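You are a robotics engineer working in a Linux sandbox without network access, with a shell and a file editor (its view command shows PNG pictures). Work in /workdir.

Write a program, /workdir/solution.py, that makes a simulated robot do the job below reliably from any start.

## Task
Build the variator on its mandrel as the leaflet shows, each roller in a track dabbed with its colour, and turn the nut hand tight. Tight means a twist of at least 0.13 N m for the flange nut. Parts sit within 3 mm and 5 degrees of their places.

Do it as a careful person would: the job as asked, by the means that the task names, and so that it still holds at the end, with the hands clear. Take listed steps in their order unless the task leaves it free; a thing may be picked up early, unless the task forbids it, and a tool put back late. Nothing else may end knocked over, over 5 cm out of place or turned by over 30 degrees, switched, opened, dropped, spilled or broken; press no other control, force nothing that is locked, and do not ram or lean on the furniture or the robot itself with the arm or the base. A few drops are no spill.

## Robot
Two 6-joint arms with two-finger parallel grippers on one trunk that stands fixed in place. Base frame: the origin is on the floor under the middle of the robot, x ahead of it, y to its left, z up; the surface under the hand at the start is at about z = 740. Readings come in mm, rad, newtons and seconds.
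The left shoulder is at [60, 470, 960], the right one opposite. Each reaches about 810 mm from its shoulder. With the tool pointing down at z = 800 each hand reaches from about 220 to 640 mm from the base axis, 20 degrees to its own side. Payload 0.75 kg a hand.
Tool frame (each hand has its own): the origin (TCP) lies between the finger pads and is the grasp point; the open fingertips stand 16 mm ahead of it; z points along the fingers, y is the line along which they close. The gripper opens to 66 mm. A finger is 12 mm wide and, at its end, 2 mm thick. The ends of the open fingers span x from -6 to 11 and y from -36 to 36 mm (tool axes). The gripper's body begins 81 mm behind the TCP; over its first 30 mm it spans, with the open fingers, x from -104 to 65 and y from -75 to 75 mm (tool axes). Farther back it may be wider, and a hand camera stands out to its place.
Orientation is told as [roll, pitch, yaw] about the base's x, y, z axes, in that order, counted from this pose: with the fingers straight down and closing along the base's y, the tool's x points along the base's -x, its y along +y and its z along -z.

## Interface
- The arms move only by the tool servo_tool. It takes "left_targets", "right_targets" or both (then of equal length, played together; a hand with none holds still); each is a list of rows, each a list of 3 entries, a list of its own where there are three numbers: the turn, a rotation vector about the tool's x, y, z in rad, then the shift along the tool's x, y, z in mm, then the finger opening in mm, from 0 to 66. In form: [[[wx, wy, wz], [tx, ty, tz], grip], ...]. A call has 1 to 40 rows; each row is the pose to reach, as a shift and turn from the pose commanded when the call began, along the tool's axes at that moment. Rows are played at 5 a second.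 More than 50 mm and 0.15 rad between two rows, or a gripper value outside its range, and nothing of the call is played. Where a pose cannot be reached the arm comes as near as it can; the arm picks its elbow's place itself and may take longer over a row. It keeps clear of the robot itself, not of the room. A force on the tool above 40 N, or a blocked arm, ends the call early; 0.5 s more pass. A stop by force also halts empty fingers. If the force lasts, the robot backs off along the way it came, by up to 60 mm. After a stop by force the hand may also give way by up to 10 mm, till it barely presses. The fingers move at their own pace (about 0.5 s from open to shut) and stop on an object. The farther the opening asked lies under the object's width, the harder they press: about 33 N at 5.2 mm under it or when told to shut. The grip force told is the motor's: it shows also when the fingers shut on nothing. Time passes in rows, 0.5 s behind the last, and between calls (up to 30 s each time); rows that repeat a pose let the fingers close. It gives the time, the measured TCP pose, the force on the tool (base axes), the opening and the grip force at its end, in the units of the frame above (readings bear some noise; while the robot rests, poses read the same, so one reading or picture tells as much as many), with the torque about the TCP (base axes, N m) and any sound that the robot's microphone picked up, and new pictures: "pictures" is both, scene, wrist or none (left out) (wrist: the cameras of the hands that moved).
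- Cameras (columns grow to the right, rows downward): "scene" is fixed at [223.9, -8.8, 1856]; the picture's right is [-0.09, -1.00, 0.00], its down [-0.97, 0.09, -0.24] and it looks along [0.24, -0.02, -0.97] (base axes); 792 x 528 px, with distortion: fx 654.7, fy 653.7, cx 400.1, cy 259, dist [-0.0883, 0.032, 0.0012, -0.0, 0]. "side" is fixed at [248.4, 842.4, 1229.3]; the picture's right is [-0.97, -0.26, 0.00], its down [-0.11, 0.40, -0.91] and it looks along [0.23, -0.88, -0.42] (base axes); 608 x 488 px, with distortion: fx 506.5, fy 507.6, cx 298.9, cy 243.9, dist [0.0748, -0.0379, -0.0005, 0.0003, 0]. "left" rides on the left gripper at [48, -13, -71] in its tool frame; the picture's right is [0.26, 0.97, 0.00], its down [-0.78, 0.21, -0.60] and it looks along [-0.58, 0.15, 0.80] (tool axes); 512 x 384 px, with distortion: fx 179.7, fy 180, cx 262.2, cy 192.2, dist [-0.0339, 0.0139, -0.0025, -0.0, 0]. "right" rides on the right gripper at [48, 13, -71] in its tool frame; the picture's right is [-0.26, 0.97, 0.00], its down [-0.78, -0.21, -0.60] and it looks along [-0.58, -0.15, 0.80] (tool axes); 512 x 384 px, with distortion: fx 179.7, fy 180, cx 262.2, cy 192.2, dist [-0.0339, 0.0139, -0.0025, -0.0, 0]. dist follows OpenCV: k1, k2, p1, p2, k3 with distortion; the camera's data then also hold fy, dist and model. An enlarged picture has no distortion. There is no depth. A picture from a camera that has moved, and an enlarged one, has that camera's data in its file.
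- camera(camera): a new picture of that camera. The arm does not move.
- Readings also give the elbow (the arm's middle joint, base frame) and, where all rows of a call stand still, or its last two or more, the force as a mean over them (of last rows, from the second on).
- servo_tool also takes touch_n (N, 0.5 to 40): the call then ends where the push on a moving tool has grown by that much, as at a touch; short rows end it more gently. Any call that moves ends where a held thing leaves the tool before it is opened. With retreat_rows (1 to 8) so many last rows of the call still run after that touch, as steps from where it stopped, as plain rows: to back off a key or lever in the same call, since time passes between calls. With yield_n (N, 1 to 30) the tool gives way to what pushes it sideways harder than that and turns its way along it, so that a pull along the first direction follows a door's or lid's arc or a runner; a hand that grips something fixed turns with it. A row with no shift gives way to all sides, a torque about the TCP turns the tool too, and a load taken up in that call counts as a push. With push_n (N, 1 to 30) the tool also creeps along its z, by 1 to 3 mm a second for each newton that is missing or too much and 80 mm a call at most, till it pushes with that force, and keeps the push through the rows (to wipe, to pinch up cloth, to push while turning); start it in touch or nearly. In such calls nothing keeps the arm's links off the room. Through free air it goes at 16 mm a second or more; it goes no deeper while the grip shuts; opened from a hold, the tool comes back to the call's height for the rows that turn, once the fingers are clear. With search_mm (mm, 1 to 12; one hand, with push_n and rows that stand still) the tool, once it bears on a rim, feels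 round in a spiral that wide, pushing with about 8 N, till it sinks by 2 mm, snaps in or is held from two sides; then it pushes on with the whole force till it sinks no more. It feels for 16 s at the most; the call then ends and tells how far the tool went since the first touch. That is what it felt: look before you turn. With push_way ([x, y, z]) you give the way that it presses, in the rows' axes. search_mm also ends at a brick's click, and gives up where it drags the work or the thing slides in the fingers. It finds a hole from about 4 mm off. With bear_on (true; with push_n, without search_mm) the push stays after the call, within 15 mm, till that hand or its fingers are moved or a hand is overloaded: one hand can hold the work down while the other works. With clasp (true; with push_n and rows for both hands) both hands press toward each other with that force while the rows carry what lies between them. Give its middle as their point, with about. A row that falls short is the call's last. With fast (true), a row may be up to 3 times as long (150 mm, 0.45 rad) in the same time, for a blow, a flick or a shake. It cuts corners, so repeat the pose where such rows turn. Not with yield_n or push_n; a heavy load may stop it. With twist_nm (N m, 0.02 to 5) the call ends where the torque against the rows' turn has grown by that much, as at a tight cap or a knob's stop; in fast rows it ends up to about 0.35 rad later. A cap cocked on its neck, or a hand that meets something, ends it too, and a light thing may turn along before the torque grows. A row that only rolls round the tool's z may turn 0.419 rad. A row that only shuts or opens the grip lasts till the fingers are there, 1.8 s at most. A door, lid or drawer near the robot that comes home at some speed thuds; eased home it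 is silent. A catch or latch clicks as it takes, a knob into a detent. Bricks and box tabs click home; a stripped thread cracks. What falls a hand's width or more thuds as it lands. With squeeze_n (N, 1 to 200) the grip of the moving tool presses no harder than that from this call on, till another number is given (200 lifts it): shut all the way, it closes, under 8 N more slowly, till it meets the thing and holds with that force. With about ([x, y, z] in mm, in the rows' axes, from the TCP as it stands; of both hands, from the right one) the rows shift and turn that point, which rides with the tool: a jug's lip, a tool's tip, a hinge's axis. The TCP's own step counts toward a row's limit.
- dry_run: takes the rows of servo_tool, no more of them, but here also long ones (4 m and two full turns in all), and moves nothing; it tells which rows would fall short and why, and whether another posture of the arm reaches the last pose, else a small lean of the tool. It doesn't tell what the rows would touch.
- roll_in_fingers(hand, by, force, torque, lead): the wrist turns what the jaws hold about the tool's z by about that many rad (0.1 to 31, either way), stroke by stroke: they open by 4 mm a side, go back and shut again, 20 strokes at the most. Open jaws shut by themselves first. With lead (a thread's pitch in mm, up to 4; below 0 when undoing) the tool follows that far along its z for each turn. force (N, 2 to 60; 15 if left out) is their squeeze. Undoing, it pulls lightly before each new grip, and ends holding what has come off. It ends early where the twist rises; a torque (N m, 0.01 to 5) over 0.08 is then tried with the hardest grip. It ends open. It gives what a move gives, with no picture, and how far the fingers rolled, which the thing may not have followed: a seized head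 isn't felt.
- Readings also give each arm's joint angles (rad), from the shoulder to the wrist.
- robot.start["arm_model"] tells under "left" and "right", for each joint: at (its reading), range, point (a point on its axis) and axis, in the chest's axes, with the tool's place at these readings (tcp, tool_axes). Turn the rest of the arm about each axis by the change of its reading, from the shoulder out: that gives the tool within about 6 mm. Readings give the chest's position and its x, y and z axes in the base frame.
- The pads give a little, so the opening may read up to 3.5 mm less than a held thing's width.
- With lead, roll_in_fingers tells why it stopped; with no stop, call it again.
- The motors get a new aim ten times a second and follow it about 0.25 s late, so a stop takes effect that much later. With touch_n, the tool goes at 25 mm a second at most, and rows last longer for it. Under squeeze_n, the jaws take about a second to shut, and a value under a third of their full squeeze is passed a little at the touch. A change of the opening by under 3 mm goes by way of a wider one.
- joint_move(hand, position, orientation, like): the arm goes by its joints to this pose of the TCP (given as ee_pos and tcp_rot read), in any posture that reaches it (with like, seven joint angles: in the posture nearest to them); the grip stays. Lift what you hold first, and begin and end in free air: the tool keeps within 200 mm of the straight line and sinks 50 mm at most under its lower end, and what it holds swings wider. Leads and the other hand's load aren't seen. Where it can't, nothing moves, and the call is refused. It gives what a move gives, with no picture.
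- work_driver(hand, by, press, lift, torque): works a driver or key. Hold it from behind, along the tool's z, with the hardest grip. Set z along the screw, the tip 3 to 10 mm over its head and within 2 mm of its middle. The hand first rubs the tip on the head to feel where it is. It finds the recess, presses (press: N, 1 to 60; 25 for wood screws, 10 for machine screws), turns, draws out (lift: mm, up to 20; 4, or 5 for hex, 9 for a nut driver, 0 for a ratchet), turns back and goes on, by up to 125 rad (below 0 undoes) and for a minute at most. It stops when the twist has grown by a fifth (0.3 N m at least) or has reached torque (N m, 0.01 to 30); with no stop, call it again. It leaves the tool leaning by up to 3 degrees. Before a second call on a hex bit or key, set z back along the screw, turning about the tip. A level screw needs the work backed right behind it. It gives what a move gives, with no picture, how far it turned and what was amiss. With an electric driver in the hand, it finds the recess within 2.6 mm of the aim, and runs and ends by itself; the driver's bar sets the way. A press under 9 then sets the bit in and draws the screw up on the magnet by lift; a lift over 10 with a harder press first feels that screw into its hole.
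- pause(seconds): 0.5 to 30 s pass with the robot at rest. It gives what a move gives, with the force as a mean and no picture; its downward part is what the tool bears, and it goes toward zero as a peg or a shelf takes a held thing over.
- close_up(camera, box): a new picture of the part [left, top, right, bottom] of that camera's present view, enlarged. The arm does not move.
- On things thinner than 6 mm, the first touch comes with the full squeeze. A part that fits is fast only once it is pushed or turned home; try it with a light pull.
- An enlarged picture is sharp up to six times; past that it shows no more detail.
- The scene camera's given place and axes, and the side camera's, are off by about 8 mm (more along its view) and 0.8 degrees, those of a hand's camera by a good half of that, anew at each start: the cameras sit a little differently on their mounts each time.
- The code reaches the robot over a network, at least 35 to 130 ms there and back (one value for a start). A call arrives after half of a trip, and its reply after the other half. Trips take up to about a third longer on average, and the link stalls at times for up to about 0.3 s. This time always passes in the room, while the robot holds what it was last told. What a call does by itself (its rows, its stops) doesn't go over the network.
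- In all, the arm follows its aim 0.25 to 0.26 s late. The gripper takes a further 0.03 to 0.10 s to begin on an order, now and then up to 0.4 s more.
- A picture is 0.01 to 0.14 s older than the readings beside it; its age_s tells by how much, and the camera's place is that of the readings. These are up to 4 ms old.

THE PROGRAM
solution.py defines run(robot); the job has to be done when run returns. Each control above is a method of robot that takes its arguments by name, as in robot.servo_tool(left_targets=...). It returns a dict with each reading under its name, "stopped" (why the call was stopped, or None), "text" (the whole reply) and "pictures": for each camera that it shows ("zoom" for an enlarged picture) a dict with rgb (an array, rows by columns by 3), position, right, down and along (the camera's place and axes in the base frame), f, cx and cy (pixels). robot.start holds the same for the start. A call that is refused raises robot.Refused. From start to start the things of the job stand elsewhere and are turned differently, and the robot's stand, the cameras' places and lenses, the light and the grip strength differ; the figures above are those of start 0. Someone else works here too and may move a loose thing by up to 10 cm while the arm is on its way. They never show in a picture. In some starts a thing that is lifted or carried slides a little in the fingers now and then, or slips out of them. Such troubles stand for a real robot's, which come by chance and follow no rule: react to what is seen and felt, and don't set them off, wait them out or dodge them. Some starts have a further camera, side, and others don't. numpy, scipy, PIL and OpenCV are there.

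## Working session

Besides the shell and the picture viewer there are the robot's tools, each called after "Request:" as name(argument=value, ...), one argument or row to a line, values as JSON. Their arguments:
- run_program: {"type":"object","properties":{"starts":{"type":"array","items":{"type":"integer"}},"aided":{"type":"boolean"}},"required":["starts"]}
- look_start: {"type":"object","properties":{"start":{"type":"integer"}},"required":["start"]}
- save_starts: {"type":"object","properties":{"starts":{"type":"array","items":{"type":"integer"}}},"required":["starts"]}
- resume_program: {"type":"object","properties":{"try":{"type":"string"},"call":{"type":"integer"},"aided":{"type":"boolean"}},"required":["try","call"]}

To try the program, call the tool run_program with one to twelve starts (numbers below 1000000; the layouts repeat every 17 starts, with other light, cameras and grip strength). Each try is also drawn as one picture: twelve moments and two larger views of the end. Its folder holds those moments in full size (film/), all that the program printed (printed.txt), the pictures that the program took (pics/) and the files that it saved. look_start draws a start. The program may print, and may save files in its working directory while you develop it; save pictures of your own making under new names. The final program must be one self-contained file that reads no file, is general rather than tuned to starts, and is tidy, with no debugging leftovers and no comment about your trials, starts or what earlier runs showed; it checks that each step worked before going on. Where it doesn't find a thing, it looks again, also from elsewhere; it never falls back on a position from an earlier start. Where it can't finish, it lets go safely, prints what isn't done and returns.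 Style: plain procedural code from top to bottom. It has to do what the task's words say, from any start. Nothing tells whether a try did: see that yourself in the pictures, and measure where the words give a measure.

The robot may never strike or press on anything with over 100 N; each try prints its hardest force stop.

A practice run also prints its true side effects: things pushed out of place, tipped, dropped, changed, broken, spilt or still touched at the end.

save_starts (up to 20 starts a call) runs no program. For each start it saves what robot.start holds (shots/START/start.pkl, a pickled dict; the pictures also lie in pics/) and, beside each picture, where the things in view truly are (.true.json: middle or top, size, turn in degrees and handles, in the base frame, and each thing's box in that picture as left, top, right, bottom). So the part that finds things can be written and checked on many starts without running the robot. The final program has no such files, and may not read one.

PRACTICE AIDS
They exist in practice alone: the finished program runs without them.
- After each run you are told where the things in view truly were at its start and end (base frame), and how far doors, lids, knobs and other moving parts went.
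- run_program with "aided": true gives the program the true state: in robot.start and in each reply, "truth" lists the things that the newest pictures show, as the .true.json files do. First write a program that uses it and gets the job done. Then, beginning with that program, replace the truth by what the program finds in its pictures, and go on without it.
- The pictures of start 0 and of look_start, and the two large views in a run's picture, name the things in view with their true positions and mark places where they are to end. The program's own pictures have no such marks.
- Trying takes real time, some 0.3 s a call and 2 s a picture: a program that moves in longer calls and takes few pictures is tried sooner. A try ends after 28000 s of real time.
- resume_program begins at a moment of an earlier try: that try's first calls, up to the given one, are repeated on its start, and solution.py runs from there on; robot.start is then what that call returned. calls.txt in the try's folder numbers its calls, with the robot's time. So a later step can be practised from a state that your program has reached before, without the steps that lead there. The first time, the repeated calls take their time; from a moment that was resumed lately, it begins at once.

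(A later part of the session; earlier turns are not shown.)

```bash
cd /workdir; cat /tmp/c.txt; wc -l dev/*.py; cat build.py
```

```text
43 47 [0.15 0.73 0.42 0.14] nylon slider [ 494.86 -295.78  740.01] 1.2
43 48 [0.16 0.78 0.45 0.15] nylon slider [ 540.29 -260.33  740.01] 1.1
43 49 [0.27 0.8  0.27 0.14] nylon slider [425.19  83.74 740.  ] 1.0
43 50 [0.31 0.34 0.76 0.26] flange nut [590.48 334.36 763.32] 1.1
43 51 [0.69 0.5  0.24 0.14] boss [400.64 485.86 752.  ] 1.0
43 52 [0.28 0.66 0.36 0.14] nylon slider [398.39 552.26 748.14] 1.0
43 53 [0.21 0.19 0.11 0.07] boss [781.5  144.62 752.  ] 1.1
43 54 [0.17 0.21 0.3  0.21] flange nut [602.13 -92.53 761.9 ] 1.2
43 55 [0.17 0.23 0.17 0.73] starter gear [ 600.36 -203.32  754.99] 1.2
50 47 [0.18 0.87 0.47] nylon slider [ 566.01 -185.12  749.01] 1.1
50 48 [0.16 0.85 0.26] nylon slider [ 365.7  -134.22  740.5 ] 1.0
50 49 [0.22 0.78 0.51] nylon slider [411.5  -63.27 740.  ] 1.0
50 50 [0.2  0.47 0.8 ] flange nut [295.76 228.43 740.09] 0.9
50 51 [0.61 0.22 0.37] boss [614.79 277.23 764.  ] 1.0
45 47 [0.14 0.85 0.31 0.1 ] nylon slider [ 339.03 -102.14  740.  ] 1.2
45 48 [0.11 0.73 0.24 0.11] nylon slider [432.95 -62.53 746.51] 1.2
45 49 [0.2  0.68 0.48 0.18] nylon slider [607.59 -70.95 749.  ] 1.2
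45 50 [0.23 0.33 0.78 0.25] flange nut [320.72 268.91 740.04] 1.0
45 51 [0.61 0.24 0.26 0.17] boss [338.31 328.01 740.03] 1.1
45 52 [0.1  0.   0.17 0.04] flange nut [678.15 320.34 751.73] 0.9
45 53 [0.14 0.1  0.15 0.07] flange nut [663.54 357.8  760.72] 1.0
45 54 [0.16 0.25 0.41 0.18] flange nut [ 543.21 -151.97  763.35] 1.2
45 55 [0.19 0.2  0.18 0.74] starter gear [ 544.69 -259.46  755.02] 1.3
45 56 [0.09 0.21 0.23 0.06] flange nut [645.01 215.91 762.44] 1.1
45 57 [0.18 0.21 0.22 0.76] starter gear [ 544.93 -259.55  755.02] 1.1
45 58 [0.25 0.2  0.16 0.09] boss [655.11 402.15 761.01] 1.0
45 59 [0.2  0.14 0.13 0.75] starter gear [ 544.52 -259.61  755.  ] 1.1
42 47 [0.18 0.22 0.19 0.75] starter gear [ 496.96 -260.41  755.05] 1.1
42 48 [0.25 0.29 0.36] flange nut [ 497.5  -149.58  761.91] 1.0
42 49 [0.3  0.93 0.18] nylon slider [413.53 -64.5  740.01] 1.0
42 50 [0.07 0.1  0.28] flange nut [626.35 235.35 751.66] 1.0
42 51 [0.16 0.33 0.73] flange nut [556.59 371.29 749.01] 1.0
42 52 [0.62 0.23 0.29] boss [317.56 462.65 740.03] 0.8
42 53 [0.03 0.08 0.06] nylon slider [839.46 284.12 746.51] 0.9
42 54 [0.21 0.31 0.28] nylon slider [365.22 312.93 758.  ] 1.0
42 55 [0.21 0.32 0.56] flange nut [556.88 370.87 749.01] 1.0
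42 56 [0.26 0.32 0.72] flange nut [555.04 369.3  763.09] 1.0
42 57 [0.56 0.52 0.3 ] boss [357.43 510.42 757.1 ] 0.9
42 58 [0.23 0.21 0.58] flange nut [485.84 284.58 761.9 ] 1.0
42 59 [0.15 0.3  0.29] nylon slider [567.08 368.82 758.  ] 1.1
42 60 [0.29 0.5  0.28] nylon slider [ 352.39 -228.64  757.68] 1.1
42 61 [0.2  0.12 0.55] flange nut [485.86 284.8  762.68] 1.0
42 62 [0.18 0.26 0.61] flange nut [556.5  371.02 749.02] 1.1
42 63 [0.17 0.25 0.39] flange nut [ 491.35 -149.9   767.37] 1.1
42 64 [0.14 0.23 0.36] flange nut [ 360.37 -122.7   760.63] 1.2
42 65 [0.21 0.54 0.23] nylon slider [ 398.82 -229.45  758.67] 1.1
   87 dev/a_base.py
   97 dev/b_shape.py
  193 dev/c_fit.py
   85 dev/d_arm.py
  112 dev/e_parts.py
  118 dev/e_world.py
  132 dev/f_calib.py
  153 dev/g_move.py
  135 dev/g_survey.py
  176 dev/h_find.py
  228 dev/h_plan.py
   13 dev/k_run.py
   76 dev/z_log.py
 1605 total
import sys,os
F=['a_base','b_shape','c_fit','e_parts','e_world','d_arm','f_calib','g_move','g_survey','h_find','h_plan','i_do']
final='final' in sys.argv
s=''.join(open(f'/workdir/dev/{f}.py').read() for f in F+([] if final else ['z_log'])+['k_run'] if os.path.exists(f'/workdir/dev/{f}.py'))
if final: s=''.join(l for l in s.splitlines(True) if not l.rstrip().endswith('#D'))
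for a in sys.argv[1:]:
    if a.endswith('.py'): s+='\n\n'+open(a).read()
open('/workdir/solution.py','w').write(s)
compile(s,'solution.py','exec'); print(len(s.splitlines()),'lines')
```

```bash
cd /workdir/dev; cat a_base.py b_shape.py c_fit.py
```

```text
import numpy as np
import cv2
from scipy.optimize import lsq_linear
from scipy.spatial.transform import Rotation

cv2.setNumThreads(1)
UP = np.array([0.0, 0.0, 1.0])
DOWN = np.diag([-1.0, 1.0, -1.0])
TABLE = 740.0
HANDS = ("left", "right")
SHOULDER = {"left": np.array([60.0, 470.0, 960.0]), "right": np.array([60.0, -470.0, 960.0])}
SIGN = {"left": np.array([-1, 1, 1, -1, 1, -1]), "right": np.ones(6)}
UPPER, CRANK, FORE, HAND = 305.85, 0.19595, 300.0, 199.75
W = {}


def rz(a):
    c, s = np.cos(a), np.sin(a)
    o = 0 * c
    return np.moveaxis(np.array([[c, -s, o], [s, c, o], [o, o, o + 1]]), (0, 1), (-2, -1))


def ry(a):
    c, s = np.cos(a), np.sin(a)
    o = 0 * c
    return np.moveaxis(np.array([[c, o, s], [o, o + 1, o], [-s, o, c]]), (0, 1), (-2, -1))


def turn(v):
    return cv2.Rodrigues(np.array(v, float))[0]


def rotvec(R):
    return Rotation.from_matrix(R).as_rotvec()


def pose(p=(0, 0, 0), R=np.eye(3)):
    p, R = np.asarray(p, float), np.asarray(R, float)
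    T = np.zeros(np.broadcast_shapes(p.shape[:-1], R.shape[:-2]) + (4, 4))
    T[..., :3, :3], T[..., :3, 3], T[..., 3, 3] = R, p, 1
    return T


def inv(T):
    R = np.swapaxes(T[..., :3, :3], -1, -2)
    return pose(-(R @ T[..., :3, 3:])[..., 0], R)


def apply(T, X):
    return np.asarray(X, float) @ T[:3, :3].T + T[:3, 3]


def shifted(T, d):
    return pose(T[..., :3, 3] + d, T[..., :3, :3])


def unit(v):
    return v / (np.linalg.norm(v, axis=-1, keepdims=True) + 1e-12)


def wrap(a, period=2 * np.pi):
    return (a + period / 2) % period - period / 2


def tool_axes(yaw, tilt):
    """Fingers down, turned by yaw, their tips then swung by tilt away from the hand camera."""
    return rz(yaw) @ ry(-tilt) @ DOWN


def forward(h, q):
    A = rz(q[..., 0])
    B = A @ ry(q[..., 1] + q[..., 2])
    R = B @ rz(q[..., 3]) @ ry(q[..., 4]) @ rz(q[..., 5])
    p = SHOULDER[h] + UPPER * (A @ ry(q[..., 1] + CRANK))[..., 2] + FORE * B[..., 2] + HAND * R[..., 2]
    return pose(p, R)


def inverse(h, T):
    """Joint angles for tool poses; a pose out of reach gives a straight elbow."""
    w = T[..., :3, 3] - HAND * T[..., :3, 2] - SHOULDER[h]
    r = np.hypot(w[..., 0], w[..., 1])
    bend = np.arccos(np.clip((r * r + w[..., 2] ** 2 - UPPER ** 2 - FORE ** 2) / (2 * UPPER * FORE), -1, 1))
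    q0 = np.arctan2(w[..., 1], w[..., 0])
    q1 = np.arctan2(r, w[..., 2]) - np.arctan2(FORE * np.sin(bend), UPPER + FORE * np.cos(bend)) - CRANK
    M = np.swapaxes(rz(q0) @ ry(q1 + bend + CRANK), -1, -2) @ T[..., :3, :3]
    return np.stack([q0, q1, bend + CRANK, np.arctan2(M[..., 1, 2], M[..., 0, 2]),
                     np.arccos(np.clip(M[..., 2, 2], -1, 1)), np.arctan2(M[..., 2, 1], -M[..., 2, 0])], -1)


# ---------------------------------------------------------------- shapes

BLOCK_EDGES = np.array([(0, 1), (1, 2), (2, 3), (3, 0), (4, 5), (5, 6), (6, 7), (7, 4), (0, 4), (1, 5), (2, 6), (3, 7)])
BLOCK_FACES = np.array([(0, 1, 2), (4, 5, 6), (0, 1, 5), (1, 2, 6), (2, 3, 7), (3, 0, 4)])


def block(x0, x1, y0, y1, z0, z1, yaw=0.0):
    """The eight corners of a box, lower four first, turned about z."""
    return np.array([(x, y, z) for z in (z0, z1) for x, y in ((x0, y0), (x1, y0), (x1, y1), (x0, y1))], float) @ rz(yaw).T


def outline(points, closed=True):
    points = np.array(points, float)
    return [(points[k - 1], points[k]) for k in range(0 if closed else 1, len(points))]


def shape(tubes=(), blocks=(), circles=(), sides=(), lines=(), step=1.0):
    """A solid (tubes and convex blocks) with points along the edges that show in a picture.

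    tubes: inner radius, outer radius, z0, z1[, x, y]; circles: radius, z[, x, y[, first and last angle]];
    sides: radius, z0, z1[, x, y] of round walls, whose outlines depend on the view; lines: pairs of points."""
    X, D, S = [np.zeros((0, 3))], [np.zeros((0, 3))], [np.zeros((0, 4))]
    for c in circles:
        r, z, x, y, a0, a1 = tuple(c) + (0, 0, 0, 0, 0, 2 * np.pi)[len(c):]
        n = max(6, round((a1 - a0) * round(r) / step))
        a = a0 + (a1 - a0) * (np.arange(n) + 0.5) / n
        X.append(np.stack([x + r * np.cos(a), y + r * np.sin(a), z + 0 * a], 1))
        D.append(np.stack([-np.sin(a), np.cos(a), 0 * a], 1))
    for a, b in lines:
        a, b = np.array(a, float), np.array(b, float)
        n = max(1, round(round(np.linalg.norm(b - a)) / step))
        X.append(a + np.outer((np.arange(n) + 0.5) / n, b - a))
        D.append(np.tile(unit(b - a), (n, 1)))
    for s in sides:
        r, z0, z1, x, y = (tuple(s) + (0, 0))[:5]
        n = max(1, round(round(z1 - z0) / step))
        S += [[(x, y, z0 + (z1 - z0) * (k + 0.5) / n, r * sign) for k in range(n) for sign in (-1, 1)]]
    corners = np.array(blocks, float).reshape(-1, 8, 3)
    F = corners[:, BLOCK_FACES]
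    normal = unit(np.cross(F[:, :, 1] - F[:, :, 0], F[:, :, 2] - F[:, :, 0]))
    normal *= np.sign(((F[:, :, 0] - corners.mean(1)[:, None]) * normal).sum(2))[..., None]
    tubes = np.array([(tuple(t) + (0, 0))[:6] for t in tubes], float).reshape(-1, 6)
    a = np.arange(24) * np.pi / 12
    hull = np.vstack([corners.reshape(-1, 3)] + [np.stack([x + r * np.cos(a), y + r * np.sin(a), z + 0 * a], 1)
                                                 for _, r, z0, z1, x, y in tubes for z in (z0, z1)])
    middle = (hull.min(0) + hull.max(0)) / 2
    return dict(X=np.vstack(X), D=np.vstack(D), step=step, sides=np.vstack(S), tubes=tubes, normal=normal,
                offset=(normal * F[:, :, 0]).sum(2), hull=hull, middle=middle, half=hull.max(0) - middle,
                radius=np.linalg.norm(hull - middle, axis=1).max())


def distance(m, X):
    """How far points lie outside a shape (below zero inside), in the shape's frame."""
    d = np.full(len(X), 1e3)
    for r0, r1, z0, z1, x, y in m["tubes"]:
        r = np.hypot(X[:, 0] - x, X[:, 1] - y)
        a = np.maximum(r - r1, r0 - r) if r0 else r - r1
        b = np.maximum(z0 - X[:, 2], X[:, 2] - z1)
        d = np.minimum(d, np.where((a > 0) & (b > 0), np.hypot(a, b), np.maximum(a, b)))
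    for normal, offset in zip(m["normal"], m["offset"]):
        d = np.minimum(d, (normal @ X.T - offset[:, None]).max(0))
    return d


def hidden(m, X, eye, shrink=0.15):
    """Which points the shape hides from the eye, both given in the shape's frame."""
    V = unit(eye - X) + 1e-9
    far = np.linalg.norm(eye - X, axis=1)
    out = np.zeros(len(X), bool)
    a = V[:, 0] ** 2 + V[:, 1] ** 2
    for r0, r1, z0, z1, x, y in m["tubes"]:
        px, py = X[:, 0] - x, X[:, 1] - y
        mid = -(px * V[:, 0] + py * V[:, 1]) / a
        miss = (px + mid * V[:, 0]) ** 2 + (py + mid * V[:, 1]) ** 2
        outer = np.sqrt(np.maximum((r1 - shrink) ** 2 - miss, 0) / a)
        inner = np.sqrt(np.maximum((r0 + shrink) ** 2 * (r0 > 0) - miss, 0) / a)
        ta, tb = (z0 + shrink - X[:, 2]) / V[:, 2], (z1 - shrink - X[:, 2]) / V[:, 2]
        t0 = np.maximum(np.maximum(np.minimum(ta, tb), mid - outer), 0)
        t1 = np.minimum(np.minimum(np.maximum(ta, tb), mid + outer), far)
        out |= (t1 > t0) & ((t0 < mid - inner) | (t1 > mid + inner))
    if len(m["normal"]):
        rate = m["normal"] @ V.T
        t = (m["offset"][..., None] - shrink - m["normal"] @ X.T) / rate
        t0 = np.where(rate < 0, t, 0).max(1).clip(0)
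        out |= (np.minimum(np.where(rate > 0, t, 1e9).min(1), far) > t0).any(0)
    return out


def edge_points(m, eye):
    """All edge points of a shape with their directions, the outlines of its round walls included."""
    s = m["sides"]
    v = eye[:2] - s[:, :2]
    a = np.arctan2(v[:, 1], v[:, 0]) + np.sign(s[:, 3]) * np.arccos(np.minimum(np.abs(s[:, 3]) / np.hypot(*v.T), 1))
    walls = s[:, :3] + np.abs(s[:, 3:]) * np.stack([np.cos(a), np.sin(a), 0 * a], 1)
    return np.vstack([m["X"], walls]), np.vstack([m["D"], np.tile(UP, (len(s), 1))])


# ---------------------------------------------------------------- fitting shapes to pictures

WAYS = rz(np.arange(8) * np.pi / 8)[:, :2, 0].T


def make_view(picture, T):
    soft = cv2.GaussianBlur(picture["rgb"].astype(np.float32), (0, 0), 0.9)
    grain = np.median(np.linalg.norm(soft[::4, 2::4] - soft[::4, :-2:4], axis=2)) * 0.45 + 0.15
    return dict(rgb=(soft * 64).astype(np.uint16), grain=grain, T=T, f=picture["f"], fingers=[],
                c=np.array([picture["cx"], picture["cy"]]), size=np.array(soft.shape[1::-1]))


def project(v, X):
    Y = apply(inv(v["T"]), X)
    return v["c"] + v["f"] * Y[..., :2] / np.maximum(Y[..., 2:], 1.0), Y[..., 2]


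def ray(v, u):
    u = np.asarray(u, float)
    return unit(np.concatenate([(u - v["c"]) / v["f"], np.ones(u.shape[:-1] + (1,))], -1)) @ v["T"][:3, :3].T


def on_level(v, u, z):
    d = ray(v, u)
    return v["T"][:3, 3] + d * (z - v["T"][2, 3]) / np.minimum(d[..., 2:], -1e-3)


def in_sight(v, X, others):
    """Which points lie in the picture and are hidden neither by the fingers nor by the other shapes."""
    u, depth = project(v, X)
    ok = (depth > 10) & (u > 3).all(1) & (u < v["size"] - 4).all(1)
    eye = v["T"][:3, 3]
    for m, T, shrink in v["fingers"] + [(m, T, 0.15) for m, T in others]:
        to_shape = inv(T)
        d, e = X[ok] - eye, apply(T, m["middle"]) - eye
        along = np.clip(d @ e / (d * d).sum(1), 0, 1)
        k = np.flatnonzero(ok)[np.linalg.norm(d * along[:, None] - e, axis=1) < m["radius"] - shrink]
        if len(k):
            ok[k] = ~hidden(m, apply(to_shape, X[k]), apply(to_shape, eye), shrink)
    return ok


def seen_edges(v, m, T, others=()):
    """The edge points of a shape that a view shows, fewer of them where an edge is foreshortened."""
    eye = apply(inv(T), v["T"][:3, 3])
    X, D = edge_points(m, eye)
    length = np.sqrt(np.maximum(1 - (unit(X - eye) * D).sum(1) ** 2, 0))
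    ok = np.diff(np.floor(np.cumsum(np.minimum(1.15 * length, 1))), prepend=0) > 0
    ok[ok] = in_sight(v, apply(T, X[ok]), [(m, T)] + list(others))
    if "explained" in v:
        ok[ok] = v["explained"][tuple(project(v, apply(T, X[ok]))[0].round().astype(int).T[::-1])] == 0
    return X[ok], D[ok]


def without_edges_of(v, solids):
    """The view, with the edges of known things ruled out as evidence for another."""
    explained = np.zeros(v["size"][::-1], np.uint8)
    for n, (m, T) in enumerate(solids):
        X, D = seen_edges(v, m, T, solids[:n] + solids[n + 1:])
        ends = project(v, apply(T, np.stack([X - 0.6 * m["step"] * D, X + 0.6 * m["step"] * D], 1)))[0]
        if len(X):
            cv2.polylines(explained, list(ends.round().astype(np.int32)), False, 1, int(1 + v["f"] / np.linalg.norm(apply(T, X[0]) - v["T"][:3, 3])))
    return dict(v, explained=explained)


def edge_lines(v, X, D):
    """Where edge points fall in the picture, and the normals of their edges there."""
    u, depth = project(v, X)
    t = unit(project(v, X + 0.1 * D)[0] - u)
    return u, np.stack([-t[:, 1], t[:, 0]], 1), depth


def sample(v, u):
    u = u.astype(np.float32)
    return cv2.remap(v["rgb"], u[..., 0], u[..., 1], cv2.INTER_LINEAR, borderMode=cv2.BORDER_REPLICATE) / np.float32(64)


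def match_edges(v, u, n, sigma):
    """For each edge point, the likeliest edge of the picture along its normal: its offset and its weight."""
    reach = int(2.5 * sigma + 3)
    s = np.arange(-reach, reach + 1.0)
    at, side = u[:, None] + s[:, None] * n[:, None], n[:, None, ::-1] * [1, -1]
    left, right = sample(v, at + side), sample(v, at - side)
    across = left + right + sample(v, at)
    g = np.sqrt(((across[:, 2:] - across[:, :-2]) ** 2).sum(2)) / 6
    astray = np.sqrt(((left - right)[:, 1:-1] ** 2).sum(2)) / 2
    s = s[1:-1]
    a, b, c = g[:, :-2], g[:, 1:-1], g[:, 2:]
    peak = (b >= a) & (b > c) & (astray[:, 1:-1] < 0.6 * b)
    offset = s[1:-1] + np.clip(0.5 * (a - c) / np.minimum(a - 2 * b + c, -1e-6), -0.5, 0.5)
    weight = peak * b * b / (b * b + (5 * v["grain"]) ** 2) * np.exp(-0.5 * (offset / sigma) ** 2)
    k = np.arange(len(u)), weight.argmax(1)
    return offset[k], weight[k]


def edge_jacobian(v, X, u, n, depth, pivot):
    """How the edges move along their normals when the shape shifts or turns about the pivot."""
    w = (u - v["c"]) / v["f"]
    g = np.column_stack([n, -(n * w).sum(1)]) * (v["f"] / depth)[:, None] @ v["T"][:3, :3].T
    return np.hstack([g, np.cross(X - pivot, g)])


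def nudge(T, d, pivot):
    R = turn(d[3:])
    return pose(pivot + d[:3] + R @ (T[:3, 3] - pivot), R @ T[:3, :3])


def spread(xy, z, tilt, yaw):
    """The weights of a belief about a pose, from its spreads in mm and degrees."""
    return np.diag(1 / np.r_[xy, xy, z, np.radians([tilt, tilt, yaw])] ** 2)


def fit(views, m, T, belief, others=(), sigmas=(4, 2.5, 1.6, 1.1, 1.0), expected=None):
    """Moves a shape till its edges lie on those of the pictures.

    Gives the pose, the share of its edges that were found (less if these all run one way), how many were in sight,
    and the weights of the result."""
    expected = T if expected is None else expected
    score, count, H = 0.0, 0, np.zeros((6, 6))
    for k, sigma in enumerate(sigmas):
        if k % 2 == 0:
            seen = [seen_edges(v, m, T, others) for v in views]
        count = sum(len(X) for X, _ in seen)
        if count < 8:
            return T, 0.0, count, H
        for _ in range(2):
            pivot = apply(T, m["middle"])
            H, b, score = np.zeros((6, 6)), np.zeros(6), 0.0
            for v, (X, D) in zip(views, seen):
                if len(X):
                    X = apply(T, X)
                    u, n, depth = edge_lines(v, X, D @ T[:3, :3].T)
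                    offset, weight = match_edges(v, u, n, sigma)
                    J = edge_jacobian(v, X, u, n, depth, pivot)
                    ways = (n @ WAYS) ** 2
                    score += (weight.sum() + len(X) * ((weight @ ways + 2 * weight.mean()) / (ways.sum(0) + 2)).min()) / count / 2
                    weight = weight * min(1, 60 / len(X)) / (0.25 * sigma ** 2 + (0.06 * v["f"] / depth) ** 2)
                    H += J.T * weight @ J
                    b += J.T * weight @ offset
            back = np.r_[apply(expected, m["middle"]) - pivot, cv2.Rodrigues(expected[:3, :3] @ T[:3, :3].T)[0][:, 0]]
            T = nudge(T, np.linalg.solve(H + belief, b + belief @ back), pivot)
    return T, score, count, H


def edge_maps(v, shrink):
    """How strongly the picture, made smaller, shows an edge near each pixel, for each of eight directions."""
    if ("maps", shrink) not in v:
        small = cv2.resize(v["rgb"], None, fx=1 / shrink, fy=1 / shrink, interpolation=cv2.INTER_AREA) / np.float32(64)
        gx, gy = cv2.Sobel(small, -1, 1, 0, scale=0.125), cv2.Sobel(small, -1, 0, 1, scale=0.125)
        xx, yy, xy = (gx * gx).sum(2), (gy * gy).sum(2), (gx * gy).sum(2)
        power = xx + yy + 1e-6
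        floor = (5 * v["grain"] * np.sqrt(shrink)) ** 2
        strength = power / (power + floor + 0.35 * cv2.dilate(power, np.ones((5, 5))))
        maps = []
        for a in np.arange(8) * np.pi / 4:
            agree = np.maximum(((xx - yy) * np.float32(np.cos(a)) + 2 * xy * np.float32(np.sin(a))) / power, 0)
            near = cv2.GaussianBlur(strength * agree ** 2, (0, 0), 0.7)
            maps.append(near - 0.6 * cv2.blur(near, (9, 9)))
        v["maps", shrink] = np.array(maps)
    return v["maps", shrink]


def search(v, m, guesses, reach, others=(), shrink=2, most=120):
    """Slides each guessed pose up to reach mm across the picture; gives (score, pose), best first."""
    found = []
    maps = edge_maps(v, shrink)
    for T in guesses:
        X, D = seen_edges(v, m, T, others)
        if len(X) < 8:
            continue
        k = np.linspace(0, len(X) - 1, min(most, len(X))).astype(int)
        u, n, depth = edge_lines(v, apply(T, X[k]), D[k] @ T[:3, :3].T)
        r = int(min(reach * v["f"] / np.median(depth) / shrink, 90)) + 1
        if ("padded", shrink, r) not in v:
            v["padded", shrink, r] = np.pad(maps, ((0, 0), (r + 1, r + 1), (r + 1, r + 1)))
        padded = v["padded", shrink, r]
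        total = np.zeros((2 * r + 1, 2 * r + 1), np.float32)
        way = np.round(np.arctan2(n[:, 1], n[:, 0]) * 8 / np.pi).astype(int) % 8
        for w, (x, y) in zip(way, np.round((u + 0.5) / shrink - 0.5).astype(int) + 1):
            total += padded[w, y:y + 2 * r + 1, x:x + 2 * r + 1]
        y, x = np.unravel_index(total.argmax(), total.shape)
        middle = apply(T, m["middle"])
        to = project(v, middle)[0] + np.array([x - r, y - r]) * shrink
        found.append((total[y, x] / len(k), shifted(T, slide(v, middle, to))))
    return sorted(found, key=lambda f: -f[0])


def slide(v, X, u):
    """The shift that brings a point to a pixel: level where the view is steep enough, else across the view."""
    d, eye = ray(v, u), v["T"][:3, 3]
    return (on_level(v, u, X[2]) if d[2] < -0.35 else eye + d * np.linalg.norm(X - eye)) - X
```

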